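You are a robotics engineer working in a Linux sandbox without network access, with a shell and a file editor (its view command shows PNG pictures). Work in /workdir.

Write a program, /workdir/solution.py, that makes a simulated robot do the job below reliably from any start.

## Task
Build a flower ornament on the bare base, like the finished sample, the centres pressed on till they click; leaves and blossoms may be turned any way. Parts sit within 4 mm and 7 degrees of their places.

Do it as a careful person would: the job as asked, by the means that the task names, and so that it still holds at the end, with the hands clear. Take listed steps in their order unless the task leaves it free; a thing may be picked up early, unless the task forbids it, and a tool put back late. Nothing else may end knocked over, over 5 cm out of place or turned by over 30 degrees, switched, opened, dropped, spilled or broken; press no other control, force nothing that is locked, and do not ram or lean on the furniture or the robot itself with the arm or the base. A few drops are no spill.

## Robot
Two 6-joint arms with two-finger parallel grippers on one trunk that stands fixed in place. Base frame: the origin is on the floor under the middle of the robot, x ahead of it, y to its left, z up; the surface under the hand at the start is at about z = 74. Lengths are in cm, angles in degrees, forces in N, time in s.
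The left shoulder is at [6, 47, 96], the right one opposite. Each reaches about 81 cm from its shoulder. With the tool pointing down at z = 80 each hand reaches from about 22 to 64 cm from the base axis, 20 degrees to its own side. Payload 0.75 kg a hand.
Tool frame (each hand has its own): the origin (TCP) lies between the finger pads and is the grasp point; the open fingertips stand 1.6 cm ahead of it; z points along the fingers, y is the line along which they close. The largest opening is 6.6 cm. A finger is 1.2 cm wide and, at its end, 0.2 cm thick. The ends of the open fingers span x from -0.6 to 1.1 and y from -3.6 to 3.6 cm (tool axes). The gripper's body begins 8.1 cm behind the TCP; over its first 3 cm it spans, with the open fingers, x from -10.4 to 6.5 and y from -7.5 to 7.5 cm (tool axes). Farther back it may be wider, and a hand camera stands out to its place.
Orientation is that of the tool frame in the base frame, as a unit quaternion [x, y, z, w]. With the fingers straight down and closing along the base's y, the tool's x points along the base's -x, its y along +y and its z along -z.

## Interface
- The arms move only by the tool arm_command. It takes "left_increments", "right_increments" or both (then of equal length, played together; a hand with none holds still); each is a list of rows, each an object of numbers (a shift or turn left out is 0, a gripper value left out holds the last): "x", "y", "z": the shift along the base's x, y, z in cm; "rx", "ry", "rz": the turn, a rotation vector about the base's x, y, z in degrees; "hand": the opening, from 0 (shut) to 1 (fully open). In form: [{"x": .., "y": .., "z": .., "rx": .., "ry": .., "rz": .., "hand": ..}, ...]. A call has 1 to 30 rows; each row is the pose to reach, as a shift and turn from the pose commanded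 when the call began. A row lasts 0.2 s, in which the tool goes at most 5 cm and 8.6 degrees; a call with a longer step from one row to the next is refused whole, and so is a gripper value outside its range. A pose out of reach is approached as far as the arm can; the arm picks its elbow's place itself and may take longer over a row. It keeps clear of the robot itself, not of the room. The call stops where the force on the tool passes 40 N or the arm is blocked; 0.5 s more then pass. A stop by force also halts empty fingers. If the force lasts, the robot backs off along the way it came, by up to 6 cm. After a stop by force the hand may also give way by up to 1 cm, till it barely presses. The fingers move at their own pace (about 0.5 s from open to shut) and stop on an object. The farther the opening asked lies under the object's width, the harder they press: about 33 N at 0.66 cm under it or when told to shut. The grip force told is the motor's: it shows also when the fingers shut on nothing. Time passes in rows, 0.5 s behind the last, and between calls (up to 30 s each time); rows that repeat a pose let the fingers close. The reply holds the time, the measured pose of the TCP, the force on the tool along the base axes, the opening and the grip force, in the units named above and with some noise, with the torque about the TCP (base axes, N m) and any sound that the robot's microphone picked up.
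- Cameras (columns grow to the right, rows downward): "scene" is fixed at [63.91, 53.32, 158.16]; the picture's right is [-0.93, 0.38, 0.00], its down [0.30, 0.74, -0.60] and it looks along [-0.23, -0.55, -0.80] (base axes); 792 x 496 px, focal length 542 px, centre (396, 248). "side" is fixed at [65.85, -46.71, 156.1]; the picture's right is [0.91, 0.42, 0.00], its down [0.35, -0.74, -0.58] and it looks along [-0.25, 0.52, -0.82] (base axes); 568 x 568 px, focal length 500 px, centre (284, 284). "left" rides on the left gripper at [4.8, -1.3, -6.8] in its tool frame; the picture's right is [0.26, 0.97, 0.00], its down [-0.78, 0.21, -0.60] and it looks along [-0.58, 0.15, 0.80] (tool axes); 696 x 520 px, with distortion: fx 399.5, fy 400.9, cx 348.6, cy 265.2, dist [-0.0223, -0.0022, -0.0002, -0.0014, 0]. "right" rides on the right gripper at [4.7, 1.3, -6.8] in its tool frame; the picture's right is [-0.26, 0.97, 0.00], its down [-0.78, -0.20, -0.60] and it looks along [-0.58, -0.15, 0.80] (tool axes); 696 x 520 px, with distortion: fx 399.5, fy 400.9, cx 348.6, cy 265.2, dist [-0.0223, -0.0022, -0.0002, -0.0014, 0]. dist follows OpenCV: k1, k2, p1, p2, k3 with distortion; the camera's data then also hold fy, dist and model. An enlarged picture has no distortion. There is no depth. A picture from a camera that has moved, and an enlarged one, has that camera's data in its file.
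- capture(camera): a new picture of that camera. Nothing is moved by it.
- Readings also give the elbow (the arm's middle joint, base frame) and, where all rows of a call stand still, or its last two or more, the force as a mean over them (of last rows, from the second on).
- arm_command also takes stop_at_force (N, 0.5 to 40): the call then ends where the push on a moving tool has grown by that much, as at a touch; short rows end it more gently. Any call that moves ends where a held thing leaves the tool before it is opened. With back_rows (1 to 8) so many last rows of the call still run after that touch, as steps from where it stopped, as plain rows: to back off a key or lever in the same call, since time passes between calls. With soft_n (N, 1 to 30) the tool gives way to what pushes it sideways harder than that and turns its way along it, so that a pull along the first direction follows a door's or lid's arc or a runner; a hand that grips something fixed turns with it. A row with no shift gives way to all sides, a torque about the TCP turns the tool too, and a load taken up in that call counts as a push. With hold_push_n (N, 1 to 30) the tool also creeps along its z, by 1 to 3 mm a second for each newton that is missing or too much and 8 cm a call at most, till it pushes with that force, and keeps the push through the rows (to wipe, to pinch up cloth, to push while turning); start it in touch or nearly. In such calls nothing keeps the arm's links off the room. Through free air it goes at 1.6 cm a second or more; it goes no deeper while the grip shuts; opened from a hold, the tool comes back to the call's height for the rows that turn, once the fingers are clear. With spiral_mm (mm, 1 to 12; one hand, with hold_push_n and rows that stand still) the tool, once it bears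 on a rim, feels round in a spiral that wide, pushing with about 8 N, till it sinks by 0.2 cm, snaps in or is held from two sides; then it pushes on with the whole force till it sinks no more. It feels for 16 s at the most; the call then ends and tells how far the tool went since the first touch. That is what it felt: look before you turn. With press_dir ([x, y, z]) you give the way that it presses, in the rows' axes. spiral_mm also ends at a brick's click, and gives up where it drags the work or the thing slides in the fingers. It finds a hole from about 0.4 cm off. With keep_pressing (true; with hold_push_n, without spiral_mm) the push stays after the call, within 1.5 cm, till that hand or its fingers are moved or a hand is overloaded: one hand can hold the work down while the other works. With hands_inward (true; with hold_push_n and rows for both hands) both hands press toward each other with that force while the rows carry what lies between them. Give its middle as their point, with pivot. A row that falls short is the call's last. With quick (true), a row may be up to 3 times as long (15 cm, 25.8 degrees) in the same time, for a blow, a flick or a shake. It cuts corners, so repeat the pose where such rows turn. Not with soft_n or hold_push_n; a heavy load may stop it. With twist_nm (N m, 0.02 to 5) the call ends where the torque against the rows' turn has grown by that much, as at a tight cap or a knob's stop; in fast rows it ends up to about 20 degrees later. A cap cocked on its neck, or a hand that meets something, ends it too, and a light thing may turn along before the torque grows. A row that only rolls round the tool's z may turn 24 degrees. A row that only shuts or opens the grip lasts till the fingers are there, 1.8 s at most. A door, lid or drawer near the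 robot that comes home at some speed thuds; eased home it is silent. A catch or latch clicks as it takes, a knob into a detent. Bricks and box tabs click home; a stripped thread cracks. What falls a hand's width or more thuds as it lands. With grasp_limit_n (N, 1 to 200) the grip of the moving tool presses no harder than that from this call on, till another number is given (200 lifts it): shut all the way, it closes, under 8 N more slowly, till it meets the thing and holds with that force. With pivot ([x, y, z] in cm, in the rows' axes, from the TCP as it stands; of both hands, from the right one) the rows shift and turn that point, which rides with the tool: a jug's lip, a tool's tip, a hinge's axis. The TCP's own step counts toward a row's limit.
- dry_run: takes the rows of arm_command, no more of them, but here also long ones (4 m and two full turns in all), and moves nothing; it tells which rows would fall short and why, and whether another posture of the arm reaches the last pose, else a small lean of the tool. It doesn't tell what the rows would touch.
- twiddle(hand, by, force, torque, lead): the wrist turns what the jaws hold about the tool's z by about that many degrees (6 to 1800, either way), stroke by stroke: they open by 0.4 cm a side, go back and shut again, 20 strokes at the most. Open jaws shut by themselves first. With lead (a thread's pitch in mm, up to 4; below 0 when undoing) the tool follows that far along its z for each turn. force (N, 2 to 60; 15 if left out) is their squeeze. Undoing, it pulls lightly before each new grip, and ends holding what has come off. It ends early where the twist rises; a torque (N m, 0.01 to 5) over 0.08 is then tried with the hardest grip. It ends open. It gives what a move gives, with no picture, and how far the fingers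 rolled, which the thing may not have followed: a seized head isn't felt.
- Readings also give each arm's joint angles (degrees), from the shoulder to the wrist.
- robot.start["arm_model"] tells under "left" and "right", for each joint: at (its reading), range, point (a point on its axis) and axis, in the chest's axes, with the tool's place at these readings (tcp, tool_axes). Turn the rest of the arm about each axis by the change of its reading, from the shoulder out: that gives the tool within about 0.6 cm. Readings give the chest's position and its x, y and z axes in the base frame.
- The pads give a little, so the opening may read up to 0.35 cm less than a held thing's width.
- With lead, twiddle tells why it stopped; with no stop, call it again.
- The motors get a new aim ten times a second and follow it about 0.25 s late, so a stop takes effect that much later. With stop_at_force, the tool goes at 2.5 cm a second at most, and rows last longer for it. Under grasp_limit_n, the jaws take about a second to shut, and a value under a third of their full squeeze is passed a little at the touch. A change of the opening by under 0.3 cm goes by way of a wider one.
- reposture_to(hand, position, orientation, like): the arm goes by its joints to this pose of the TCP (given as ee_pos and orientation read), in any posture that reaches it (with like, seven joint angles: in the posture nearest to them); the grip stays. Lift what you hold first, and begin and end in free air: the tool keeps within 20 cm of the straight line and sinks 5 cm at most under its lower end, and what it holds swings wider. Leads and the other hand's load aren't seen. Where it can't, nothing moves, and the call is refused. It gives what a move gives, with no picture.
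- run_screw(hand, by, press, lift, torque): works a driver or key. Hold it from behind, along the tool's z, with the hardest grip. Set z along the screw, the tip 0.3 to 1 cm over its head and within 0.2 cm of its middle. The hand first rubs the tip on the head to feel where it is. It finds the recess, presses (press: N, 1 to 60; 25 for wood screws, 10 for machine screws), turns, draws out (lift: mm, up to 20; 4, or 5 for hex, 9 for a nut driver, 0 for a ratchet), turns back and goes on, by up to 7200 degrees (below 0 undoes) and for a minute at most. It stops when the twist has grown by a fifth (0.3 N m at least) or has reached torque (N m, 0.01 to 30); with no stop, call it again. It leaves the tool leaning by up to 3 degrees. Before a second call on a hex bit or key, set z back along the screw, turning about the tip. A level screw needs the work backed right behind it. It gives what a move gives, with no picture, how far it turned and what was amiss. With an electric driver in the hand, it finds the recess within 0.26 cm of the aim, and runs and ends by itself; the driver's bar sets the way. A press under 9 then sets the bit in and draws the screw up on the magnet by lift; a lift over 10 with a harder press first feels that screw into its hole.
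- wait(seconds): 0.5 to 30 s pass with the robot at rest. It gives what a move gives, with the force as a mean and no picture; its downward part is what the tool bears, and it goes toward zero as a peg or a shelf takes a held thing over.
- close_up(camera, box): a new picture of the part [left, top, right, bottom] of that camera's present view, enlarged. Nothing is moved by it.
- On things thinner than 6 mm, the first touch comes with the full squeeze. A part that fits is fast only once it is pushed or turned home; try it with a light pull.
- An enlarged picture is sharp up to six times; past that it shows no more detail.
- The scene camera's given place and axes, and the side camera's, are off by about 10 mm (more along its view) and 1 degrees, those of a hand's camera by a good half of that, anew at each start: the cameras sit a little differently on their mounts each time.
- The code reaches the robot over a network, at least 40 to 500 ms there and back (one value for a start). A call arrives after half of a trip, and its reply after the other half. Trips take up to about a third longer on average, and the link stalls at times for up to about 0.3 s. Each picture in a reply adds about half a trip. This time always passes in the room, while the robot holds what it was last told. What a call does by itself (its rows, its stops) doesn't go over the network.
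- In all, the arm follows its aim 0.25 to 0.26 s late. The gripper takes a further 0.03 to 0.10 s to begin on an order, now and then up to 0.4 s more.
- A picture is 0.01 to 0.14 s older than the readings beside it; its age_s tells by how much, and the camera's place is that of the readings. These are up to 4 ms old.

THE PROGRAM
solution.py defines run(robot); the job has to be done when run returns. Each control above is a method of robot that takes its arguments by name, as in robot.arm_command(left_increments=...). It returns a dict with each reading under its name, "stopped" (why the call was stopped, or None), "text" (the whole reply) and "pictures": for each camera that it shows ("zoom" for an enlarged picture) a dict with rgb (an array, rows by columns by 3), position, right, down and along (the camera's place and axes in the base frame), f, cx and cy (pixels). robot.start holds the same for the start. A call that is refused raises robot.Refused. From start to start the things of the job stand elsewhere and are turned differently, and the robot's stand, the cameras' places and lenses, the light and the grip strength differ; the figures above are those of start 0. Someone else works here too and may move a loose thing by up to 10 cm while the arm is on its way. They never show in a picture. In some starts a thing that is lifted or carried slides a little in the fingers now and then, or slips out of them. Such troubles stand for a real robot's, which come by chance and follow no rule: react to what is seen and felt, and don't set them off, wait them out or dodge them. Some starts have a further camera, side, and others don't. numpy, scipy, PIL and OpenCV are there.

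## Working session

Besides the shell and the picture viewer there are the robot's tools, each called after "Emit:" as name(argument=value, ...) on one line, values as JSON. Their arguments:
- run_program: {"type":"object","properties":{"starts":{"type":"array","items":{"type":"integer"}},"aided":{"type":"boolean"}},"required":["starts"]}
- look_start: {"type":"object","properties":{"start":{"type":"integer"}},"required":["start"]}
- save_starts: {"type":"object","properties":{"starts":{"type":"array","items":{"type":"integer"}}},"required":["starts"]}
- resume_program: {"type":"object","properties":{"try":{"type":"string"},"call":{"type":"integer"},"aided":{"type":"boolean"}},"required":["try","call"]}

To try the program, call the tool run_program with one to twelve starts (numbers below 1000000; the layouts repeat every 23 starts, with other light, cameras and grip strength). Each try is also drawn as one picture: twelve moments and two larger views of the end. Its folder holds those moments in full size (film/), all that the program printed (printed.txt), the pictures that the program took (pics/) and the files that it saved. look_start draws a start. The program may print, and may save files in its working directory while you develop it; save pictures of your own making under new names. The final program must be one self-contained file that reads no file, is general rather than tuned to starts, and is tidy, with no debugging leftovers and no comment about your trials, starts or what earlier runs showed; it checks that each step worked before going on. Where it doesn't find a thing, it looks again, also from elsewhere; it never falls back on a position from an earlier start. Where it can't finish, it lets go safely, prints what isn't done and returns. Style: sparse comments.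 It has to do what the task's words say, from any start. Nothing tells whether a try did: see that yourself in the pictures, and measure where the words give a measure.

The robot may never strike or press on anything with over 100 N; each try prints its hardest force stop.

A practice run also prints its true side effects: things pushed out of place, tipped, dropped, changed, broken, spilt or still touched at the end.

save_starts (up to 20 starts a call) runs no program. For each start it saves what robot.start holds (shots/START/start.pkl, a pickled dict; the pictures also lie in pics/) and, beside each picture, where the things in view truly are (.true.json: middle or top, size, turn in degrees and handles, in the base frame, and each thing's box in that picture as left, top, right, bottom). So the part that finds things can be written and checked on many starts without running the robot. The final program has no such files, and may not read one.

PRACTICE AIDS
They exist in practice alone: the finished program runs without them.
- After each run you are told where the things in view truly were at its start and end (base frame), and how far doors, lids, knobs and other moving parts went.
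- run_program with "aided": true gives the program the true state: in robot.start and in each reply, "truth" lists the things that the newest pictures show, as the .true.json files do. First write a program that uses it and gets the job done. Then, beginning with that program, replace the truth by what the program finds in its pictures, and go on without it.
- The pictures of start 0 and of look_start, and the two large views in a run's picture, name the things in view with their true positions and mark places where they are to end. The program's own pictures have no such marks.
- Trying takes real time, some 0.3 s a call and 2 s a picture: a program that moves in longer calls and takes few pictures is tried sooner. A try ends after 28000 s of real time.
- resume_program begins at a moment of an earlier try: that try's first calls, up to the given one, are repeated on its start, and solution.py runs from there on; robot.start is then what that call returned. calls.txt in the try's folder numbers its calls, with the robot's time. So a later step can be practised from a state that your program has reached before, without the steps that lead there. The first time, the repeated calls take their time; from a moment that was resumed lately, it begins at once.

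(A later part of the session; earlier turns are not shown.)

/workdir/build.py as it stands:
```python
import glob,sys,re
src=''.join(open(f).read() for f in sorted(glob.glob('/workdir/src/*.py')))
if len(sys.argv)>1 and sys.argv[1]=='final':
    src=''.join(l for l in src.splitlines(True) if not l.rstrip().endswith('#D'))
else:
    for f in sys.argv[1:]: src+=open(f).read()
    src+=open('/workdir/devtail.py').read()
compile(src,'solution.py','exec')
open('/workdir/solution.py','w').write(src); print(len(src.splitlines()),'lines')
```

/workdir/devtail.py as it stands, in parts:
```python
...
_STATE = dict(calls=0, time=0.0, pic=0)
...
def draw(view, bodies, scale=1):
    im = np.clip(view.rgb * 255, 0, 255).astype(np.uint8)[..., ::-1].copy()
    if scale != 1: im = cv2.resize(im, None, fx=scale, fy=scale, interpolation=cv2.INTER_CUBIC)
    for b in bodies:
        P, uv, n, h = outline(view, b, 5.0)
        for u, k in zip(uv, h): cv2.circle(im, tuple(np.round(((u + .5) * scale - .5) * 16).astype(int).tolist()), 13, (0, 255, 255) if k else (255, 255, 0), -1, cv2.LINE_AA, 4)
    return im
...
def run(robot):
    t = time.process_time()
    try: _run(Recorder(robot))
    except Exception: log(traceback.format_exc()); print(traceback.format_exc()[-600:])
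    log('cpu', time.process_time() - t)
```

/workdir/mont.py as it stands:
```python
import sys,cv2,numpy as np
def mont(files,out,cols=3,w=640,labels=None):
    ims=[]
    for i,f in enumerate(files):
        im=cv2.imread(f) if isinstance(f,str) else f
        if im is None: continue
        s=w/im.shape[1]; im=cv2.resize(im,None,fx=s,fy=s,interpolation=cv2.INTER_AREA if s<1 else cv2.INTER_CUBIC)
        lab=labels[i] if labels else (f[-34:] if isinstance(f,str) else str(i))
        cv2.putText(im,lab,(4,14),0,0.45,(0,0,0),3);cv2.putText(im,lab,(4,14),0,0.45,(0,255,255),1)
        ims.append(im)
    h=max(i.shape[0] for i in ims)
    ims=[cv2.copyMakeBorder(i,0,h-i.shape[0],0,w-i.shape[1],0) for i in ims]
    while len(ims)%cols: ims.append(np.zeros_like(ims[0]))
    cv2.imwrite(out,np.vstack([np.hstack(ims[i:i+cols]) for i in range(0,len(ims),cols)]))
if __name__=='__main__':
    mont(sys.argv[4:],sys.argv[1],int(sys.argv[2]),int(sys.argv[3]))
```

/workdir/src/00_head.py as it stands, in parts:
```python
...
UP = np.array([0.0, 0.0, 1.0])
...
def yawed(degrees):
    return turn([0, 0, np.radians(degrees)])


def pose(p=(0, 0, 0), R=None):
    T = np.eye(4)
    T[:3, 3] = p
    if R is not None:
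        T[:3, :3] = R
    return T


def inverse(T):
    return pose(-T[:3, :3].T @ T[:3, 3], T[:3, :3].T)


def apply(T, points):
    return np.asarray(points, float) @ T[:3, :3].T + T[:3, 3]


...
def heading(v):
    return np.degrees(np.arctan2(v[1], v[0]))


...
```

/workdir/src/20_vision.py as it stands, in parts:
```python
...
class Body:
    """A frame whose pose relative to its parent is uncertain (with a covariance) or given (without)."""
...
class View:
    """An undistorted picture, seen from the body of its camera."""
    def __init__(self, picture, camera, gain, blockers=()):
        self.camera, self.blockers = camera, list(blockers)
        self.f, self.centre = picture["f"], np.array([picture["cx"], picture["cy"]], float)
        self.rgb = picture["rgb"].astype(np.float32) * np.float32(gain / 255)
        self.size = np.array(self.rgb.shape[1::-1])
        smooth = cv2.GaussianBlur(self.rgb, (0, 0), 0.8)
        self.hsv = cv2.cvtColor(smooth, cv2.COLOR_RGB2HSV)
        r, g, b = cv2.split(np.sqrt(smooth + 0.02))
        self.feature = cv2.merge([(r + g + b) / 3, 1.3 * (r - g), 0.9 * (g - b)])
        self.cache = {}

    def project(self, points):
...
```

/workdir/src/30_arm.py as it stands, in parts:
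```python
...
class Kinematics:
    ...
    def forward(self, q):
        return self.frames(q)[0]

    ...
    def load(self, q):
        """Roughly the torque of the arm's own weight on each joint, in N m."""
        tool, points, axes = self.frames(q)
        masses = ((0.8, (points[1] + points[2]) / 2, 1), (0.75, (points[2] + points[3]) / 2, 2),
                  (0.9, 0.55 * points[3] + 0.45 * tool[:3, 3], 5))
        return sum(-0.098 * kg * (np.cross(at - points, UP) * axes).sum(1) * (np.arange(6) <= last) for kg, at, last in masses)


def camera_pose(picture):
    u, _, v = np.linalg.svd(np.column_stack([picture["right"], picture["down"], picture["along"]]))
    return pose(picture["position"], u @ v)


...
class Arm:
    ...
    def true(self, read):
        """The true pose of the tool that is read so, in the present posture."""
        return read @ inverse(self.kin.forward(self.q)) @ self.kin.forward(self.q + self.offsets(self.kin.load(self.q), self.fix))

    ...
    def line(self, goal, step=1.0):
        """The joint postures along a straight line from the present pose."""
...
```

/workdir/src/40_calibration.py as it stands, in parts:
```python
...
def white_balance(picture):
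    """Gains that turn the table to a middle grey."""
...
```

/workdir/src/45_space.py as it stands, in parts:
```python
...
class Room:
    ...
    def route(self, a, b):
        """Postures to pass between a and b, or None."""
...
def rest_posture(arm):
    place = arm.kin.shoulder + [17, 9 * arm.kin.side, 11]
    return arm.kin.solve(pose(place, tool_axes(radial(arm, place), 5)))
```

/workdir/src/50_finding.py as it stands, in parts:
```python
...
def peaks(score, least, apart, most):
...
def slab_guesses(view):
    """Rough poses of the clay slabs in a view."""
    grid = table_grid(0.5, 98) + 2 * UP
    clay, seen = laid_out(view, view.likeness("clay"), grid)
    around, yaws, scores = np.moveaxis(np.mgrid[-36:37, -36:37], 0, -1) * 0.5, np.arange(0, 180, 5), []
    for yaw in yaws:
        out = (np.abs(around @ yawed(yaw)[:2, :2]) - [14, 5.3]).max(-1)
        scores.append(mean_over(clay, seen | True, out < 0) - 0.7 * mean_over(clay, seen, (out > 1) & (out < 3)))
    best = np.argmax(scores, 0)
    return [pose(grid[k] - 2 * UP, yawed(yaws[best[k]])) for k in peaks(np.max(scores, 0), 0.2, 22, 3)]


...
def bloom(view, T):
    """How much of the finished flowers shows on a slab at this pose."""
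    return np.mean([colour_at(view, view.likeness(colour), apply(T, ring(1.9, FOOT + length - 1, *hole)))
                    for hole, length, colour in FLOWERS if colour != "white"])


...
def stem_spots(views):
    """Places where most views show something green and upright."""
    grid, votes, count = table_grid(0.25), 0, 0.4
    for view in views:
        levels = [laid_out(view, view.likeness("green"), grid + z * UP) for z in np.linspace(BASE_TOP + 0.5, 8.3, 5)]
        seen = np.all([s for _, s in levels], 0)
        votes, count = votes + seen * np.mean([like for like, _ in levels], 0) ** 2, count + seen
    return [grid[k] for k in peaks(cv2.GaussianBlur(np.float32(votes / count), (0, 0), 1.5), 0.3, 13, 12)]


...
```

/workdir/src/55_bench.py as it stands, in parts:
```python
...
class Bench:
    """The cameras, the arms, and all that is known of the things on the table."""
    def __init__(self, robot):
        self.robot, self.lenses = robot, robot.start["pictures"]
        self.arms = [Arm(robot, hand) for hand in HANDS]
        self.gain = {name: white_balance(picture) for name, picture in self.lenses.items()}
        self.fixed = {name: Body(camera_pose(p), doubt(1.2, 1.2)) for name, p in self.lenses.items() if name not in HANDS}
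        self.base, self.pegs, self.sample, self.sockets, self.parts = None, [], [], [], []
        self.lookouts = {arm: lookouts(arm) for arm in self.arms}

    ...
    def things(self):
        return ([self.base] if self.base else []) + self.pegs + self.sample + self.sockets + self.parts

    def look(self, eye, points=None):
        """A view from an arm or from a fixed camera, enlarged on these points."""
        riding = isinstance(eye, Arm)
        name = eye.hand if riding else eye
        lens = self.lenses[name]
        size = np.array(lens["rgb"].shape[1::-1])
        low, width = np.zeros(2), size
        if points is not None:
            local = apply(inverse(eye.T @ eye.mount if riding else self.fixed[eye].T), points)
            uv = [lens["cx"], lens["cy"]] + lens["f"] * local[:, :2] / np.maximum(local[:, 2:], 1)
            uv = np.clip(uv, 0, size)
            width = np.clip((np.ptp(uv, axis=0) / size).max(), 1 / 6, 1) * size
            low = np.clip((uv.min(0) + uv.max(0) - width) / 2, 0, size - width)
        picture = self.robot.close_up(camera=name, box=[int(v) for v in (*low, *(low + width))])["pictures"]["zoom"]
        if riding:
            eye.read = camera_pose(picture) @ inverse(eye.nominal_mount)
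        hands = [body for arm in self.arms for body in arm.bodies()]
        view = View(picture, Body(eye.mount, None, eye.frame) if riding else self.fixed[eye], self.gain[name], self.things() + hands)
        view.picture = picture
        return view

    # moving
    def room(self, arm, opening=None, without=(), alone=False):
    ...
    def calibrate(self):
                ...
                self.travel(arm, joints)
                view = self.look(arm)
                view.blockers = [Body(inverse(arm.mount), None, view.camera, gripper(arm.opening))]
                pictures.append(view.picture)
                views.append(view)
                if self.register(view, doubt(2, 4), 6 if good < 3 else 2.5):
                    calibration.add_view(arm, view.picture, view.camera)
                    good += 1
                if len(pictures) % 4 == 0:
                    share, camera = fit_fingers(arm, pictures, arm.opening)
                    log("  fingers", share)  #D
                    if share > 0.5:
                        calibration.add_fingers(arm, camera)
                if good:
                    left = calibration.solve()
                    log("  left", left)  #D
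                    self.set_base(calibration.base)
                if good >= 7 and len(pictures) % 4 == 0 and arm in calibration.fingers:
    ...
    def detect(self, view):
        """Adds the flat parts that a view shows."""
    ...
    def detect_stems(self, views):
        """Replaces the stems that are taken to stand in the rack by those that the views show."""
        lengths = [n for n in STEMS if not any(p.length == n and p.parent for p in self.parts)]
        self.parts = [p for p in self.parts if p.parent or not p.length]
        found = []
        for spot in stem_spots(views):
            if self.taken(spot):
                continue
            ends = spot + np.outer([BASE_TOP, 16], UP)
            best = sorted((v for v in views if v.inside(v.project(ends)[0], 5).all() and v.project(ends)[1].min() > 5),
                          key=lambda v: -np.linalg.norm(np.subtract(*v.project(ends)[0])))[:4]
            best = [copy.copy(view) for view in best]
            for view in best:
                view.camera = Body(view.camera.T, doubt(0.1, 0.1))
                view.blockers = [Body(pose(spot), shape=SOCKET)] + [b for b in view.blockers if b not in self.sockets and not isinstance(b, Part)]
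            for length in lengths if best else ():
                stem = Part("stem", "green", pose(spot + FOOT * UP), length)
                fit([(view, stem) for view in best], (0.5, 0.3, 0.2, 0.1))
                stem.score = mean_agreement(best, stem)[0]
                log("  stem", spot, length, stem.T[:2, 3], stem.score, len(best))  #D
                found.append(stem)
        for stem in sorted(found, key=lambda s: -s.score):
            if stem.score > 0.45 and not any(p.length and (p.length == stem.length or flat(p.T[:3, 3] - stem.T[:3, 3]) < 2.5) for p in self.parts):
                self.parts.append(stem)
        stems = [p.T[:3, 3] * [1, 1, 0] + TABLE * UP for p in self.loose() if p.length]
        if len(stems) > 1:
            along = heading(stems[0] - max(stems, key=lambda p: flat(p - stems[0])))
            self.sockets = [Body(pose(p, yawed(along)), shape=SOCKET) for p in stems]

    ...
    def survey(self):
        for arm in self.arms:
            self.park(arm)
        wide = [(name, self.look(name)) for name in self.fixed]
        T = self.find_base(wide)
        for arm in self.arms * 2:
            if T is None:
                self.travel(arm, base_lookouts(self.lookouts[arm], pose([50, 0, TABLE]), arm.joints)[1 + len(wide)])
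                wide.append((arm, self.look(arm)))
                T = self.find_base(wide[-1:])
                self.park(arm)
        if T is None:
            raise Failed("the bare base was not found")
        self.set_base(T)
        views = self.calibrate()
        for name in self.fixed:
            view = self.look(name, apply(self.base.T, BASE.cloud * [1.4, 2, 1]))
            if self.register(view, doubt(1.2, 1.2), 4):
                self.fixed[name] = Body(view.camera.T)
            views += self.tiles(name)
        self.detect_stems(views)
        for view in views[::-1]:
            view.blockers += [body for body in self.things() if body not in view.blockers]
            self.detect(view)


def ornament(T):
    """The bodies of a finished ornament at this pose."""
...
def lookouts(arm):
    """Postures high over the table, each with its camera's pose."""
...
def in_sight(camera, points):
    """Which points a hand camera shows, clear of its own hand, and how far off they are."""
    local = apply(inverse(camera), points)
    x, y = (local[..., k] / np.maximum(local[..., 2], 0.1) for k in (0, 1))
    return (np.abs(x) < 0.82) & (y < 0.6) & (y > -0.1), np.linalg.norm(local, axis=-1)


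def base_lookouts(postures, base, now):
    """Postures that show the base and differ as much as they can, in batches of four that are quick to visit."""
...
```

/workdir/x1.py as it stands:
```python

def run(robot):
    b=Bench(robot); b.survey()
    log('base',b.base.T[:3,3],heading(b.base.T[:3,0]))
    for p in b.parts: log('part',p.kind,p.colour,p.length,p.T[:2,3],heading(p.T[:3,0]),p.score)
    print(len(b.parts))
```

```bash
cd /workdir; python3 - <<'E'
s=open('/workdir/src/20_vision.py').read()
s=s.replace('''        self.rgb = picture["rgb"].astype(np.float32) * np.float32(gain / 255)
        self.size = np.array(self.rgb.shape[1::-1])
        smooth = cv2.GaussianBlur(self.rgb, (0, 0), 0.8)
        self.hsv = cv2.cvtColor(smooth, cv2.COLOR_RGB2HSV)
        r, g, b = cv2.split(np.sqrt(smooth + 0.02))
        self.feature = cv2.merge([(r + g + b) / 3, 1.3 * (r - g), 0.9 * (g - b)])
        self.cache = {}
''','''        self.picture, self.gain, self.cache = picture, np.float32(gain / 255), {}
        self.size = np.array(picture["rgb"].shape[1::-1])

    @property
    def rgb(self):
        if "rgb" not in self.cache:
            self.cache["rgb"] = cv2.GaussianBlur(self.picture["rgb"].astype(np.float32) * self.gain, (0, 0), 0.8)
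        return self.cache["rgb"]

    @property
    def hsv(self):
        if "hsv" not in self.cache:
            self.cache["hsv"] = cv2.cvtColor(self.rgb, cv2.COLOR_RGB2HSV)
        return self.cache["hsv"]

    @property
    def feature(self):
        """Brightness and two colour contrasts, in which edges are sought."""
        if "feature" not in self.cache:
            r, g, b = cv2.split(np.sqrt(self.rgb + 0.02))
            self.cache["feature"] = cv2.merge([(r + g + b) / 3, 1.3 * (r - g), 0.9 * (g - b)])
        return self.cache["feature"]
''')
open('/workdir/src/20_vision.py','w').write(s)
s=open('/workdir/src/55_bench.py').read()
s=s.replace('''        view = View(picture, Body(eye.mount, None, eye.frame) if riding else self.fixed[eye], self.gain[name], self.things() + hands)
        view.picture = picture
        return view
''','''        return View(picture, Body(eye.mount, None, eye.frame) if riding else self.fixed[eye], self.gain[name], self.things() + hands)
''')
s=s.replace('''                if len(pictures) % 4 == 0:
                    share''','''                view.cache.clear()
                if len(pictures) % 4 == 0:
                    share''')
s=s.replace('''            self.detect(view)

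''','''            self.detect(view)
            view.cache.clear()

''')
s=s.replace('''                found.append(stem)
''','''                found.append(stem)
            for view in best:
                view.cache.clear()
''')
open('/workdir/src/55_bench.py','w').write(s)
s=open('/workdir/src/50_finding.py').read()
s=s.replace('''count + seen
''','''count + seen
        view.cache.clear()
''')
open('/workdir/src/50_finding.py','w').write(s)
s=open('/workdir/devtail.py').read()
s=s.replace("im = np.clip(view.rgb * 255,","im = np.clip(view.picture['rgb'] * view.gain * 255,")
open('/workdir/devtail.py','w').write(s)
E
cat > dev.py <<'E'
import glob,json,pickle,sys,os
exec(''.join(open(f).read() for f in sorted(glob.glob('/workdir/src/*.py'))))
if 'run' not in globals(): run=None
exec(open('/workdir/devtail.py').read())
_LOG=sys.stdout
from mont import mont
def truth(s):
    T={}
    for k in (s%23,s%23+23):
      for f in glob.glob(f'/workdir/shots/{k}/pics/*.true.json'):
        for t in json.load(open(f))['things']: T[(t['name'],tuple(t['centre']))]=t
    return list(T.values())
def tbase(s):
    t=[t for t in truth(s) if 'base' in t['name']][0]; return pose(t['centre'][:2]+[74],yawed(t['yaw']))
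def u8(im): return np.clip(im*255,0,255).astype(np.uint8)[...,::-1].copy()
def records(d):
    f=open(d+'/rec.pkl','rb'); S=pickle.load(f); L=[]
    while True:
        try: L.append(pickle.load(f))
        except Exception: return S,L
class Replay:
    """Gives back the recorded replies of a run, in order."""
    class Refused(Exception): pass
    def __init__(self,d):
        self.d=d; self.start,self.L=records(d); self.i=0
    def __getattr__(self,name):
        def call(**kw):
            n,k,r=self.L[self.i]; self.i+=1
            assert n==name,(self.i,n,name)
            _STATE['calls']=self.i; _STATE['time']=r.get('time',_STATE['time'])
            r=dict(r,pictures={c:dict(p,rgb=cv2.imread('%s/pics/%03d_%s.png'%(self.d,self.i,c))[...,::-1].copy()) for c,p in r['pictures'].items()})
            return r
        return call
class Mock:
    class Refused(Exception): pass
    def __init__(self,s): self.start=pickle.load(open(f'/workdir/shots/{s}/start.pkl','rb'))
def plot(series,w=620,h=400,title=''):
    im=np.full((h,w,3),255,np.uint8); Y=np.concatenate([np.ravel(s) for s in series]); lo,hi=Y.min()-1e-6,Y.max()+1e-6; cols=[(0,0,0),(0,0,220),(0,160,0),(220,0,0),(0,180,220),(200,0,200),(180,180,0),(120,120,120)]
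    st=10**np.floor(np.log10((hi-lo)/2))
    for g in np.arange(np.ceil(lo/st)*st,hi,st):
        y=int(h-10-(g-lo)/(hi-lo)*(h-30)); cv2.line(im,(0,y),(w,y),(225,225,225)); cv2.putText(im,'%g'%round(g,4),(2,y),0,.35,(0,0,0))
    for s,c in zip(series,cols):
        p=np.column_stack([np.linspace(30,w-5,len(s)),h-10-(np.array(s)-lo)/(hi-lo)*(h-30)]).astype(np.int32); cv2.polylines(im,[p],False,c,1,cv2.LINE_AA)
        for u in p: cv2.circle(im,tuple(u.tolist()),2,c,-1)
    cv2.putText(im,title,(60,14),0,.5,(0,0,0)); return im
E
cat > t1.py <<'E'
from dev import *
import time
for s in (0,4,12):
    t=time.time(); b=Bench(Mock(s)); print([len(v) for v in b.lookouts.values()],time.time()-t)
    for a in b.arms:
        tour=base_lookouts(b.lookouts[a],tbase(s),a.joints)
        if s==0:
          for q in tour: print(np.degrees(q).round(),a.kin.forward(q)[:3,3])
        print(b.room(a).route(a.joints,rest_posture(a)),np.degrees(rest_posture(a)))
for s in range(40):
    b=Mock(s)
    out=[]
    for n in ('scene','side'):
        if n in b.start['pictures']:
            p=b.start['pictures'][n]; v=View(p,Body(camera_pose(p)),white_balance(p))
            out.append([(G[:2,3].round().tolist(),round(heading(G[:3,0])),round(max(bloom(v,G),bloom(v,G@pose(R=yawed(180)))),2)) for G in slab_guesses(v)])
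    print(s,tbase(s)[:2,3],round(heading(tbase(s)[:3,0]))%180,out)
E
python3 t1.py
```

```text
[534, 534] 0.7014145851135254
[50. 12. 94.  0. 94.  0.] [27.84 20.95 97.  ]
[ 43.  25.  74. -10.  98. -30.] [39.09 21.14 97.  ]
[ 26.  13.  90.  -0.  77. -35.] [43.74 28.59 97.  ]
[ 26.  -1. 109.  -0.  72. -35.] [36.55 32.1  97.  ]
[ 26.  27.  58.  -0. 115.  -0.] [ 43.74  28.59 104.  ]
[ 45.  24.  62.  11. 111.  33.] [ 32.99  14.83 104.  ]
[62. 30. 64. -0. 86. 35.] [29.46  2.85 97.  ]
[ 62.  -1. 109.  -0.  72.  35.] [21.95 16.98 97.  ]
[62. 13. 90. -0. 77. 35.] [25.71  9.92 97.  ]
[ 68.  10.  97. -10.  91. -28.] [21.95 16.98 97.  ]
[ 50.  -1. 109.  -0.  72. -35.] [27.84 20.95 97.  ]
[ 55.  24.  62. -11. 111. -33.] [ 32.99  14.83 104.  ]
[] [ 27.9  -35.07 119.5    0.    90.58  -0.  ]
[50. 13. 90.  0. 77. -0.] [ 32.99 -14.83  97.  ]
[74. 30. 64.  0. 86.  0.] [19.77  1.06 97.  ]
[57. 25. 74. 10. 98. 30.] [25.71 -9.92 97.  ]
[62. 13. 90.  0. 77. 35.] [25.71 -9.92 97.  ]
[ 55.  25.  74. -10.  98. -30.] [ 32.99 -14.83  97.  ]
[ 38.  30.  64.   0.  86. -35.] [ 45.39 -16.22  97.  ]
[ 62.  13.  90.   0.  77. -35.] [25.71 -9.92 97.  ]
[ 38.  13.  90.   0.  77. -35.] [ 39.09 -21.14  97.  ]
[ 50.  13.  90.   0.  77. -35.] [ 32.99 -14.83  97.  ]
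[ 67.  25.  74. -10.  98. -30.] [25.71 -9.92 97.  ]
[ 50.  27.  70.  -0. 102.  -0.] [ 32.99 -14.83  97.  ]
[62. 30. 64.  0. 86. 35.] [29.46 -2.85 97.  ]
[] [ 27.9  -35.06 119.48  -0.    90.58   0.  ]
[534, 534] 0.5707981586456299
[] [ 27.9  -35.06 119.46   0.    90.59  -0.  ]
[] [ 27.9  -35.07 119.47  -0.    90.6    0.  ]
[534, 534] 0.5647125244140625
[] [ 27.9  -35.07 119.48  -0.    90.59  -0.  ]
[] [ 27.9  -35.06 119.47  -0.    90.59   0.  ]
0 [51.3 -0.5] 90 [[([52.0, -2.0], 90, np.float64(0.0)), ([83.0, -9.0], 60, np.float64(0.82)), ([53.0, -13.0], 90, np.float64(0.01))], [([52.0, 0.0], 90, np.float64(0.0)), ([82.0, -7.0], 60, np.float64(0.73)), ([52.0, -10.0], 90, np.float64(0.0))]]
1 [51.9  6.6] 86 [[([52.0, 8.0], 85, np.float64(0.0)), ([80.0, 17.0], 85, np.float64(0.66)), ([52.0, -2.0], 90, np.float64(0.0))], [([51.0, 6.0], 85, np.float64(0.0)), ([80.0, 14.0], 85, np.float64(0.54)), ([52.0, 18.0], 90, np.float64(0.02))]]
2 [44.8 -6.3] 90 [[([44.0, -5.0], 90, np.float64(0.0)), ([74.0, -6.0], 105, np.float64(0.79)), ([44.0, 6.0], 90, np.float64(0.07))], [([44.0, -7.0], 90, np.float64(0.19)), ([74.0, -8.0], 100, np.float64(0.88)), ([45.0, 4.0], 90, np.float64(0.0))]]
3 [56.2 -5.1] 66 [[([57.0, -3.0], 65, np.float64(0.0)), ([77.0, 6.0], 95, np.float64(0.68)), ([45.0, 44.0], 0, np.float64(0.07))], [([76.0, 4.0], 95, np.float64(0.8)), ([55.0, -6.0], 65, np.float64(0.0)), ([50.0, -16.0], 65, np.float64(0.0))]]
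4 [50.5 -0.2] 91 [[([49.0, -2.0], 90, np.float64(0.0)), ([72.0, 12.0], 100, np.float64(0.5)), ([52.0, 44.0], 0, np.float64(0.0))], [([50.0, -0.0], 90, np.float64(0.09)), ([51.0, -12.0], 90, np.float64(0.01)), ([74.0, 14.0], 100, np.float64(0.71))]]
5 [50.8 -9. ] 91 [[([50.0, -10.0], 90, np.float64(0.04)), ([82.0, -6.0], 80, np.float64(0.81)), ([50.0, -22.0], 90, np.float64(0.06))], [([50.0, -8.0], 90, np.float64(0.0)), ([82.0, -3.0], 80, np.float64(0.74)), ([46.0, 44.0], 60, np.float64(0.04))]]
6 [46.4 -5.8] 89 [[([45.0, -6.0], 90, np.float64(0.0)), ([43.0, 42.0], 0, np.float64(0.1)), ([70.0, -2.0], 80, np.float64(0.59))], [([46.0, -7.0], 90, np.float64(0.0)), ([46.0, 41.0], 0, np.float64(0.11)), ([47.0, 4.0], 90, np.float64(0.02))]]
7 [ 52.6 -12.4] 91 [[([55.0, -10.0], 90, np.float64(0.0)), ([76.0, 4.0], 80, np.float64(0.65)), ([56.0, -21.0], 90, np.float64(0.04))], [([52.0, -12.0], 90, np.float64(0.0)), ([74.0, 0.0], 80, np.float64(0.46)), ([54.0, 38.0], 5, np.float64(0.0))]]
8 [46.3 -5.5] 90 [[([72.0, 7.0], 90, np.float64(0.8)), ([47.0, -4.0], 90, np.float64(0.0)), ([48.0, -14.0], 90, np.float64(0.03))], [([46.0, -5.0], 90, np.float64(0.11)), ([71.0, 6.0], 90, np.float64(0.8)), ([38.0, 44.0], 155, np.float64(0.1))]]
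9 [48.5 -5.2] 89 [[([48.0, -8.0], 90, np.float64(0.0)), ([76.0, -6.0], 60, np.float64(0.79)), ([49.0, 2.0], 90, np.float64(0.0))], [([46.0, 44.0], 0, np.float64(0.14)), ([50.0, -6.0], 95, np.float64(0.0)), ([78.0, -7.0], 60, np.float64(0.19))]]
10 [47.6  5. ] 90 [[([48.0, 4.0], 90, np.float64(0.0)), ([74.0, 10.0], 85, np.float64(0.63)), ([47.0, 15.0], 90, np.float64(0.0))], [([74.0, 12.0], 85, np.float64(0.84)), ([48.0, 6.0], 90, np.float64(0.0)), ([73.0, 0.0], 80, np.float64(0.0))]]
11 [56.7 -6.4] 93 [[([55.0, -8.0], 90, np.float64(0.0)), ([54.0, 44.0], 0, np.float64(0.03)), ([78.0, -2.0], 85, np.float64(0.32))], [([56.0, 44.0], 0, np.float64(0.0)), ([80.0, -8.0], 75, np.float64(0.04)), ([71.0, 44.0], 10, np.float64(0.0))]]
12 [45.5  4.2] 96 [[([44.0, 4.0], 95, np.float64(0.0)), ([44.0, -7.0], 90, np.float64(0.0)), ([67.0, 8.0], 90, np.float64(0.84))], [([46.0, 4.0], 100, np.float64(0.0)), ([68.0, 8.0], 90, np.float64(0.75)), ([46.0, 14.0], 90, np.float64(0.0))]]
13 [ 51.2 -11. ] 91 [[([53.0, -9.0], 90, np.float64(0.08)), ([78.0, -12.0], 95, np.float64(0.8)), ([52.0, 2.0], 90, np.float64(0.0))], [([52.0, -10.0], 90, np.float64(0.01)), ([77.0, -14.0], 95, np.float64(0.8)), ([51.0, 0.0], 90, np.float64(0.0))]]
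14 [44.1  5.2] 90 [[([45.0, 4.0], 90, np.float64(0.0)), ([74.0, 15.0], 70, np.float64(0.79)), ([44.0, -6.0], 90, np.float64(0.0))], [([43.0, 7.0], 85, np.float64(0.09)), ([72.0, 16.0], 70, np.float64(0.6)), ([68.0, 5.0], 55, np.float64(0.0))]]
15 [47.1  6.2] 88 [[([78.0, 10.0], 70, np.float64(0.81)), ([48.0, 8.0], 90, np.float64(0.07)), ([74.0, 0.0], 70, np.float64(0.0))], [([48.0, 6.0], 90, np.float64(0.0)), ([48.0, 16.0], 90, np.float64(0.0)), ([78.0, 9.0], 70, np.float64(0.74))]]
16 [51.3 -0.5] 90 [[([75.0, 12.0], 95, np.float64(0.73)), ([52.0, -0.0], 90, np.float64(0.0)), ([52.0, 10.0], 90, np.float64(0.0))], [([52.0, -2.0], 90, np.float64(0.0)), ([76.0, 10.0], 95, np.float64(0.52)), ([52.0, 10.0], 90, np.float64(0.0))]]
17 [50.6 -1.1] 90 [[([50.0, -2.0], 90, np.float64(0.0)), ([76.0, 5.0], 90, np.float64(0.79)), ([50.0, -13.0], 90, np.float64(0.04))], [([50.0, -2.0], 90, np.float64(0.0)), ([76.0, 6.0], 90, np.float64(0.63)), ([50.0, 9.0], 90, np.float64(0.0))]]
18 [46.3 -5.5] 90 [[([48.0, -4.0], 90, np.float64(0.0)), ([71.0, 7.0], 85, np.float64(0.79)), ([48.0, -16.0], 90, np.float64(0.03))], [([46.0, -10.0], 90, np.float64(0.0)), ([45.0, 44.0], 0, np.float64(0.09)), ([70.0, 6.0], 85, np.float64(0.48))]]
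19 [ 50.7 -13. ] 88 [[([49.0, -10.0], 90, np.float64(0.17)), ([78.0, -8.0], 80, np.float64(0.78)), ([48.0, 2.0], 90, np.float64(0.0))], [([51.0, -14.0], 90, np.float64(0.06)), ([80.0, -11.0], 80, np.float64(0.96)), ([50.0, -24.0], 90, np.float64(0.0))]]
20 [50.2  0.7] 93 [[([52.0, 3.0], 90, np.float64(0.0)), ([51.0, 14.0], 90, np.float64(0.06)), ([83.0, -0.0], 100, np.float64(0.7))], [([50.0, 0.0], 90, np.float64(0.1)), ([80.0, -1.0], 100, np.float64(0.67)), ([51.0, -10.0], 90, np.float64(0.02))]]
21 [51.3 -0.5] 90 [[([54.0, -3.0], 90, np.float64(0.0)), ([54.0, 44.0], 0, np.float64(0.01)), ([81.0, -2.0], 110, np.float64(0.67))], [([52.0, -1.0], 90, np.float64(0.0)), ([80.0, 2.0], 110, np.float64(0.69)), ([52.0, -12.0], 90, np.float64(0.02))]]
22 [ 51.3 -10.5] 90 [[([51.0, -10.0], 90, np.float64(0.0)), ([80.0, 3.0], 105, np.float64(0.78)), ([44.0, 44.0], 150, np.float64(0.21))], [([51.0, -12.0], 90, np.float64(0.0)), ([79.0, 2.0], 105, np.float64(0.72)), ([54.0, 38.0], 10, np.float64(0.1))]]
23 [51.3 -0.5] 90 [[([52.0, -1.0], 90, np.float64(0.0)), ([82.0, -6.0], 60, np.float64(0.8)), ([52.0, -12.0], 90, np.float64(0.01))], [([52.0, 1.0], 85, np.float64(0.0)), ([92.0, 6.0], 20, np.float64(0.0)), ([80.0, -5.0], 60, np.float64(0.38))]]
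24 [51.9  6.6] 86 [[([53.0, 6.0], 85, np.float64(0.04)), ([52.0, -4.0], 90, np.float64(0.0)), ([82.0, 15.0], 85, np.float64(0.9))], [([80.0, 14.0], 85, np.float64(0.83)), ([52.0, 8.0], 90, np.float64(0.0)), ([78.0, 4.0], 80, np.float64(0.0))]]
25 [44.8 -6.3] 90 [[([44.0, -6.0], 90, np.float64(0.0)), ([74.0, -7.0], 100, np.float64(0.66)), ([45.0, 6.0], 90, np.float64(0.0))], [([44.0, -6.0], 90, np.float64(0.04)), ([71.0, -7.0], 100, np.float64(0.12)), ([43.0, -17.0], 90, np.float64(0.0))]]
26 [56.2 -5.1] 66 [[([55.0, -6.0], 65, np.float64(0.22)), ([75.0, 2.0], 95, np.float64(0.94)), ([50.0, -16.0], 65, np.float64(0.0))], [([56.0, -4.0], 65, np.float64(0.0)), ([76.0, 4.0], 95, np.float64(0.95)), ([76.0, -6.0], 90, np.float64(0.0))]]
27 [50.5 -0.2] 91 [[([48.0, 0.0], 90, np.float64(0.0)), ([70.0, 14.0], 100, np.float64(0.31)), ([50.0, 44.0], 0, np.float64(0.01))], [([52.0, 1.0], 90, np.float64(0.0)), ([75.0, 16.0], 100, np.float64(0.46)), ([52.0, -10.0], 90, np.float64(0.0))]]
28 [50.8 -9. ] 91 [[([52.0, -9.0], 90, np.float64(0.0)), ([51.0, 38.0], 0, np.float64(0.07)), ([84.0, -2.0], 80, np.float64(0.28))], [([52.0, -12.0], 90, np.float64(0.0)), ([84.0, -7.0], 80, np.float64(0.78)), ([52.0, 42.0], 45, np.float64(0.03))]]
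29 [46.4 -5.8] 89 [[([46.0, -3.0], 90, np.float64(0.0)), ([72.0, 1.0], 80, np.float64(0.8)), ([47.0, -14.0], 90, np.float64(0.03))], [([47.0, -5.0], 90, np.float64(0.0)), ([46.0, 44.0], 0, np.float64(0.17)), ([48.0, 6.0], 90, np.float64(0.05))]]
30 [ 52.6 -12.4] 91 [[([53.0, -16.0], 90, np.float64(0.02)), ([76.0, 1.0], 80, np.float64(0.8)), ([52.0, -6.0], 90, np.float64(0.0))], [([53.0, -14.0], 90, np.float64(0.0)), ([53.0, 43.0], 85, np.float64(0.16)), ([42.0, 44.0], 95, np.float64(0.03))]]
31 [46.3 -5.5] 90 [[([47.0, -8.0], 90, np.float64(0.0)), ([73.0, 6.0], 90, np.float64(0.68)), ([48.0, 3.0], 90, np.float64(0.0))], [([74.0, 4.0], 90, np.float64(0.84)), ([48.0, -4.0], 90, np.float64(0.0)), ([47.0, 6.0], 90, np.float64(0.0))]]
32 [48.5 -5.2] 89 [[([49.0, -8.0], 90, np.float64(0.0)), ([77.0, -8.0], 60, np.float64(0.8)), ([48.0, -19.0], 90, np.float64(0.01))], [([50.0, -5.0], 90, np.float64(0.0)), ([46.0, 42.0], 0, np.float64(0.19)), ([35.0, 44.0], 155, np.float64(0.07))]]
33 [47.6  5. ] 90 [[([47.0, 2.0], 90, np.float64(0.0)), ([74.0, 13.0], 90, np.float64(0.4)), ([48.0, 13.0], 90, np.float64(0.0))], [([47.0, 8.0], 90, np.float64(0.0)), ([48.0, -4.0], 90, np.float64(0.0)), ([46.0, 18.0], 90, np.float64(0.08))]]
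34 [56.7 -6.4] 93 [[([58.0, -10.0], 95, np.float64(0.0)), ([56.0, 44.0], 0, np.float64(0.07)), ([81.0, -6.0], 85, np.float64(0.8))], [([58.0, -5.0], 95, np.float64(0.0)), ([80.0, -4.0], 85, np.float64(0.87)), ([58.0, -16.0], 90, np.float64(0.0))]]
35 [45.5  4.2] 96 [[([47.0, 4.0], 95, np.float64(0.03)), ([72.0, 8.0], 90, np.float64(0.44)), ([48.0, -8.0], 90, np.float64(0.0))], [([46.0, 4.0], 95, np.float64(0.0)), ([68.0, 10.0], 90, np.float64(0.5)), ([46.0, -8.0], 95, np.float64(0.0))]]
36 [ 51.2 -11. ] 91 [[([52.0, -12.0], 90, np.float64(0.0)), ([78.0, -14.0], 95, np.float64(0.71)), ([52.0, -22.0], 90, np.float64(0.0))], [([77.0, -12.0], 95, np.float64(0.69)), ([52.0, -8.0], 90, np.float64(0.0)), ([78.0, -23.0], 90, np.float64(0.0))]]
37 [44.1  5.2] 90 [[([76.0, 12.0], 70, np.float64(0.8)), ([71.0, 2.0], 60, np.float64(0.0)), ([80.0, 23.0], 70, np.float64(0.0))], [([44.0, 6.0], 90, np.float64(0.0)), ([74.0, 14.0], 70, np.float64(0.68)), ([43.0, 16.0], 90, np.float64(0.0))]]
38 [47.1  6.2] 88 [[([50.0, 6.0], 90, np.float64(0.17)), ([80.0, 9.0], 70, np.float64(0.8)), ([50.0, 16.0], 90, np.float64(0.0))], [([48.0, 8.0], 90, np.float64(0.0)), ([78.0, 10.0], 70, np.float64(0.63)), ([48.0, 18.0], 90, np.float64(0.0))]]
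39 [51.3 -0.5] 90 [[([51.0, -0.0], 90, np.float64(0.0)), ([74.0, 10.0], 95, np.float64(0.43)), ([52.0, 10.0], 90, np.float64(0.02))], [([75.0, 13.0], 95, np.float64(0.4)), ([54.0, 1.0], 100, np.float64(0.0)), ([76.0, 2.0], 90, np.float64(0.0))]]
```

```bash
cd /workdir; python3 - <<'E'
s=open('/workdir/src/55_bench.py').read()
s=s.replace("(y < 0.6) & (y > -0.1)","(y > -0.6) & (y < 0.1)")
open('/workdir/src/55_bench.py','w').write(s)
s=open('/workdir/src/50_finding.py').read()
s=s.replace('''    best = np.argmax(scores, 0)
    return [pose(grid[k] - 2 * UP, yawed(yaws[best[k]])) for k in peaks(np.max(scores, 0), 0.2, 22, 3)]
''','''    best, score, found = np.argmax(scores, 0), np.max(scores, 0), []
    while score.max() > 0.25 and len(found) < 3:
        k = np.unravel_index(np.argmax(score), score.shape)
        found.append(pose(grid[k] - 2 * UP, yawed(yaws[best[k]])))
        score[np.all(np.abs(apply(inverse(found[-1]), grid)[..., :2]) < [24, 10], -1)] = 0
    return found
''')
open('/workdir/src/50_finding.py','w').write(s)
E
sed -i '/^for s in range(40)/,$d' t1.py; python3 t1.py | head -16; python3 build.py x1.py
```

```text
[534, 534] 0.4664597511291504
[50. 13. 90. -0. 77. -0.] [32.99 14.83 97.  ]
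[ 26.  31.  49.  -0. 100. -35.] [ 50.93  25.08 104.  ]
[ 20.   4. 104.  16.  57. -48.] [43.74 28.59 97.  ]
[  9. -15. 133.  46.  45. -81.] [36.55 32.1  97.  ]
[ 50. -22. 139.  -0.  23.   0.] [27.84 20.95 97.  ]
[ 73.  13. 100. -41.  45.  70.] [29.46  2.85 97.  ]
[ 79. -15. 133. -46.  45.  81.] [21.95 16.98 97.  ]
[ 66.  36.  55. -13.  73.  41.] [33.22 -4.21 97.  ]
[26. 12. 78. -0. 90. -0.] [ 43.74  28.59 104.  ]
[ 50.  30.  64.  -0.  86. -35.] [38.13  8.7  97.  ]
[ 42. -10. 121.  16.  55. -51.] [27.84 20.95 97.  ]
[ 58. -10. 121. -16.  55.  51.] [27.84 20.95 97.  ]
[] [ 27.9  -35.07 119.5    0.    90.58  -0.  ]
[50. 14. 77. -0. 68.  0.] [ 38.13  -8.7  104.  ]
[ 38.  31.  49.   0. 100.   0.] [ 45.39 -16.22 104.  ]
1419 lines
```

Emit:
run_program(starts=[0], aided=true)

```text
start 0: the program ran to its end; ended at 93 s after 58 calls; force stops 0; side effects: none; picture: runs/011_start0/film.png
truly, at the start (base frame, cm): bare clay base middle [51.3, -0.5, 76.2], turned -90.0 degrees; short stem middle [35.4, 20.7, 80.7], turned -100.0 degrees; clay leaf pair middle [64.7, 17.5, 74.5], turned 99.0 degrees; pink clay blossom middle [46.0, 29.6, 74.5], turned 67.0 degrees; tallest stem middle [46.0, 18.9, 82.7], turned -100.0 degrees; clay leaf pair middle [39.9, 6.6, 74.5], turned 2.0 degrees; blue clay blossom middle [38.6, -0.5, 74.5], turned -58.0 degrees; shortest stem middle [40.7, 19.8, 79.7], turned -100.0 degrees; clay leaf pair middle [54.1, -22.3, 74.5], turned 11.0 degrees; white clay blossom middle [39.4, -16.5, 74.5], turned 169.0 degrees; tall stem middle [51.3, 17.9, 81.7], turned -100.0 degrees; clay leaf pair middle [62.6, 10.1, 74.5], turned 6.0 degrees; purple clay blossom middle [28.2, -21.2, 74.5], turned -94.0 degrees; red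 heart bead middle [64.3, -22.2, 74.6], turned -102.0 degrees; orange heart bead middle [29.3, 4.9, 74.6], turned -147.0 degrees; flower centre middle [27.9, 15.7, 74.7], turned 5.0 degrees
truly, at the end (base frame, cm): bare clay base middle [51.3, -0.5, 76.2], turned -90.0 degrees; short stem middle [35.4, 20.7, 80.7], turned -100.0 degrees; clay leaf pair middle [64.7, 17.5, 74.5], turned 99.0 degrees; pink clay blossom middle [46.0, 29.6, 74.5], turned 67.0 degrees; tallest stem middle [46.0, 18.9, 82.7], turned -100.0 degrees; clay leaf pair middle [39.9, 6.6, 74.5], turned 2.0 degrees; blue clay blossom middle [38.6, -0.5, 74.5], turned -58.0 degrees; shortest stem middle [40.7, 19.8, 79.7], turned -100.0 degrees; clay leaf pair middle [54.1, -22.3, 74.5], turned 11.0 degrees; white clay blossom middle [39.4, -16.5, 74.5], turned 169.0 degrees; tall stem middle [51.3, 17.9, 81.7], turned -100.0 degrees; clay leaf pair middle [62.6, 10.1, 74.5], turned 6.0 degrees; purple clay blossom middle [28.2, -21.2, 74.5], turned -94.0 degrees; red heart bead middle [64.3, -22.2, 74.6], turned -102.0 degrees; orange heart bead middle [29.3, 4.9, 74.6], turned -147.0 degrees; flower centre middle [27.9, 15.7, 74.7], turned 5.0 degrees
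25
```

```bash
cd /workdir; grep -v " spot " runs/011_start0/log.txt | cut -c1-170; grep -c " spot " runs/011_start0/log.txt; ls runs/011_start0/pics | head -14; head -8 runs/011_start0/calls.txt
```

```text
[5 6] slab scene [52.72 -1.64 74.47] -90.31 0.72 86.72 0.00
[6 6] slab scene [83.04 -8.08 74.97] -120.87 0.68 92.36 0.83
[7 6] slab scene [95.04 -5.68 73.76] -31.64 0.25 91.27 0.10
[8 6] slab side [51.55  0.16 73.13] -90.20 0.99 79.35 0.00
[9 6] slab side [81.89 -6.18 73.18] -120.69 0.73 92.04 0.85
[10 6] slab side [47.13 49.12 74.7 ] -8.84 0.17 83.47 0.01
[12 16]   register 1.00 67.03
[12 16]   left [0.11]
[14 19]   register 0.96 56.89
[14 19]   left [1.03 0.44]
[16 22]   register 0.80 54.89
[16 22]   left [1.48 0.93 0.77]
[18 25]   register 0.75 68.25
[18 25]   fingers 1.00
[18 25]   left [1.92 1.92 1.15 1.44 1.58]
[20 30]   register 0.96 80.67
[20 30]   left [1.28 2.19 1.35 2.26 2.47 1.66]
[22 34]   register 1.00 90.29
[22 34]   left [1.45 2.93 1.72 1.84 2.39 3.89 2.16]
[24 37]   register 1.00 83.21
[24 37]   left [1.92 3.44 1.95 1.86 2.31 2.8  2.1  2.46]
[26 41]   register 0.99 91.31
[26 41]   fingers 1.00
[26 41]   left [1.85 3.37 1.92 2.2  2.03 2.98 2.48 2.06 2.69]
[26 41] fix [ 0.32 -0.24  0.05 -3.02  0.47  1.09  0.02 -0.    0.5   0.14] [ 0.58  0.12 -0.98] [ 0.35 -0.4   0.39]
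[29 50]   register 0.98 77.43
[29 50]   left [1.84 3.38 1.92 2.19 2.04 3.   2.5  2.06 0.38 2.67]
[31 54]   register 0.97 85.51
[31 54]   left [1.82 3.44 1.92 2.11 2.04 2.98 2.51 2.12 2.29 0.95 2.61]
[33 58]   register 1.00 64.57
[33 58]   left [1.83 3.4  1.92 2.16 2.04 2.99 2.5  2.08 2.99 0.78 1.45 2.65]
[35 61]   register 0.99 59.01
[35 61]   fingers 1.00
[35 61]   left [2.06 2.88 2.   2.79 2.11 3.01 2.35 1.71 5.04 1.95 2.62 2.48 3.66 1.99]
[37 66]   register 0.96 86.11
[37 66]   left [2.06 2.87 2.   2.8  2.12 3.   2.35 1.71 5.13 2.11 2.23 2.59 1.04 3.69 2.39]
[39 72]   register 0.88 65.37
[39 72]   left [2.04 2.93 1.99 2.74 2.11 3.01 2.36 1.74 4.67 1.77 2.48 3.28 1.01 5.67 3.53 3.05]
[41 77]   register 0.85 51.31
[41 77]   left [2.05 2.89 2.   2.78 2.11 3.01 2.36 1.72 4.35 1.66 2.7  3.49 1.   5.63 4.17 3.61 3.32]
[43 82]   register 0.98 70.61
[43 82]   fingers 1.00
[43 82]   left [2.04 2.92 1.99 2.74 2.1  3.01 2.36 1.73 4.19 1.34 2.68 3.32 1.18 5.36 4.42 2.94 3.55 4.34]
[43 82] fix [ 0.91 -0.24  0.23 -0.78 -2.06 -1.64  0.02  0.02  0.06 -0.04] [ 0.   -0.2  -0.99] [-0.82  0.1  -0.05]
[45 88]   register 0.88 87.00
[52 88]   register 0.99 88.08
[58 88]   stem [40.5  20.25 74.  ] 9.60 [40.74 20.39] 0.81 4
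[58 88]   stem [40.5  20.25 74.  ] 11.60 [40.69 20.44] 0.31 4
[58 88]   stem [40.5  20.25 74.  ] 13.60 [40.71 20.39] 0.28 4
[58 88]   stem [40.5  20.25 74.  ] 15.60 [40.7 20.3] 0.27 4
[58 88]   stem [51.25 18.75 74.  ] 9.60 [51.48 18.65] 0.42 4
[58 88]   stem [51.25 18.75 74.  ] 11.60 [51.54 18.63] 0.47 4
[58 88]   stem [51.25 18.75 74.  ] 13.60 [51.39 18.68] 0.80 4
[58 88]   stem [51.25 18.75 74.  ] 15.60 [51.39 18.68] 0.44 4
[58 88]   stem [35.25 21.25 74.  ] 9.60 [35.49 21.37] 0.47 4
[58 88]   stem [35.25 21.25 74.  ] 11.60 [35.37 21.28] 0.95 4
[58 88]   stem [35.25 21.25 74.  ] 13.60 [35.28 21.23] 0.44 4
[58 88]   stem [35.25 21.25 74.  ] 15.60 [35.4 21.3] 0.42 4
[58 88]   stem [46.  19.5 74. ] 9.60 [46.05 19.52] 0.39 4
[58 88]   stem [46.  19.5 74. ] 11.60 [45.96 19.59] 0.50 4
[58 88]   stem [46.  19.5 74. ] 13.60 [46.11 19.46] 0.51 4
[58 88]   stem [46.  19.5 74. ] 15.60 [46.   19.54] 0.81 4
[58 88] base [51.48  0.02 74.  ] -89.39
[58 88] part stem green 11.60 [35.37 21.28] 1.11 0.95
[58 88] part stem green 15.60 [46.   19.54] 1.90 0.81
[58 88] part stem green 9.60 [40.74 20.39] 0.48 0.81
[58 88] part stem green 13.60 [51.39 18.68] -0.11 0.80
[58 88] part blossom pink None [45.87 29.67] -4.34 0.92
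[58 88] part leaf green None [62.72 10.69] 6.73 1.00
[58 88] part leaf green None [64.67 18.05] -80.67 0.92
[58 88] part centre yellow None [60.09 19.07] -4.43 1.00
[58 88] part blossom blue None [38.7  -0.08] 15.37 0.90
[58 88] part heart red None [ 64.89 -21.63] -100.52 0.99
[58 88] part leaf green None [40.04  6.81] 2.40 0.95
[58 88] part leaf green None [ 54.58 -21.8 ] 12.21 1.00
[58 88] part centre yellow None [36.18 10.83] -6.90 0.93
[58 88] part centre yellow None [60.62 -7.82] -7.55 1.00
[58 88] part centre yellow None [ 58.91 -37.78] -15.57 0.68
[58 88] part centre yellow None [ 58.86 -32.89] -6.76 0.70
[58 88] part centre yellow None [28.07 15.68] -4.94 1.00
[58 88] part blossom white None [ 40.09 -15.42] 24.23 0.77
[58 88] part blossom purple None [ 29.11 -19.5 ] -22.54 0.95
[58 88] part heart orange None [29.82  5.92] -146.82 1.00
[58 88] part centre yellow None [ 52.05 -45.76] 0.21 0.52
[58 88] part centre yellow None [ 59.12 -42.1 ] -0.08 0.66
[58 88] part blossom white None [ 40.47 -17.63] 25.10 0.57
[58 88] part heart orange None [ 72.8  -34.83] 128.78 0.49
[58 88] part heart orange None [ 71.99 -37.36] -57.74 0.45
[58 88] cpu 114.80
393
000_left.json
000_left.png
000_right.json
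000_right.png
000_scene.json
000_scene.png
000_side.json
000_side.png
004_zoom.json
004_zoom.png
005_zoom.json
005_zoom.png
006_zoom.json
006_zoom.png
1 3.2 s arm_command
2 5.8 s arm_command
3 6.0 s close_up
4 6.3 s close_up
5 8.2 s close_up
6 8.8 s close_up
7 9.3 s close_up
8 11.4 s close_up
```

```bash
cd /workdir; sed -i "s/(self.d,self.i,c)/(self.d,self.i+1,c)/" dev.py; grep " spot " runs/011_start0/log.txt | awk '{print $4,$5}' | sort | uniq -c; grep " spot " runs/011_start0/log.txt | grep -E "purple|blossom white" | awk '$NF>0.4' | cut -c1-100 | head -40
cat > t2.py <<'E'
from dev import *
import cProfile,pstats
import dev
dev._LOG=open('/dev/null','w')
b=Bench(Replay('runs/011_start0'))
cProfile.run('b.survey()','/tmp/prof')
pstats.Stats('/tmp/prof').sort_stats('cumtime').print_stats(32)
E
python3 t2.py | cut -c1-130 | tail -40
```

```text
      4 blossom blue
      7 blossom pink
      3 blossom purple
    209 blossom white
     54 centre yellow
     65 heart orange
     40 heart red
     11 leaf green
[58 88]   spot blossom purple [ 28.68 -20.89] -21.41 0.89 16.40 0.82
[58 88]   spot blossom white [ 39.88 -16.18] 25.10 0.70 21.16 0.66
[58 88]   spot blossom white [ 40.09 -15.42] 24.23 0.78 19.80 0.77
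[58 88]   spot blossom purple [ 29.11 -19.5 ] -22.54 0.98 19.16 0.95
[58 88]   spot blossom white [ 40.17 -15.89] 26.05 0.64 18.74 0.52
[58 88]   spot blossom white [ 40.47 -17.63] 25.10 0.75 11.73 0.57[ WARN:0@6.607] global loadsave.cpp:275 findDecoder imread_('runs/011_start0/pics/010_zoom.png'): can't open/read file: check file path/integrity
Traceback (most recent call last):
  File "/workdir/t2.py", line 6, in <module>
    cProfile.run('b.survey()','/tmp/prof')
    ~~~~~~~~~~~~^^^^^^^^^^^^^^^^^^^^^^^^^^
  File "<string>", line 1, in <module>
  File "<string>", line 1302, in survey
  File "<string>", line 1162, in find_base
  File "<string>", line 1113, in look
  File "/workdir/dev.py", line 31, in call
    r=dict(r,pictures={c:dict(p,rgb=cv2.imread('%s/pics/%03d_%s.png'%(self.d,self.i+1,c))[...,::-1].copy()) for c,p in r['pictures'].items()})
                                    ~~~~~~~~~~~~~~~~~~~~~~~~~~~~~~~~~~~~~~~~~~~~~~~~~~~~~^^^^^^^^^^
TypeError: 'NoneType' object is not subscriptable
```

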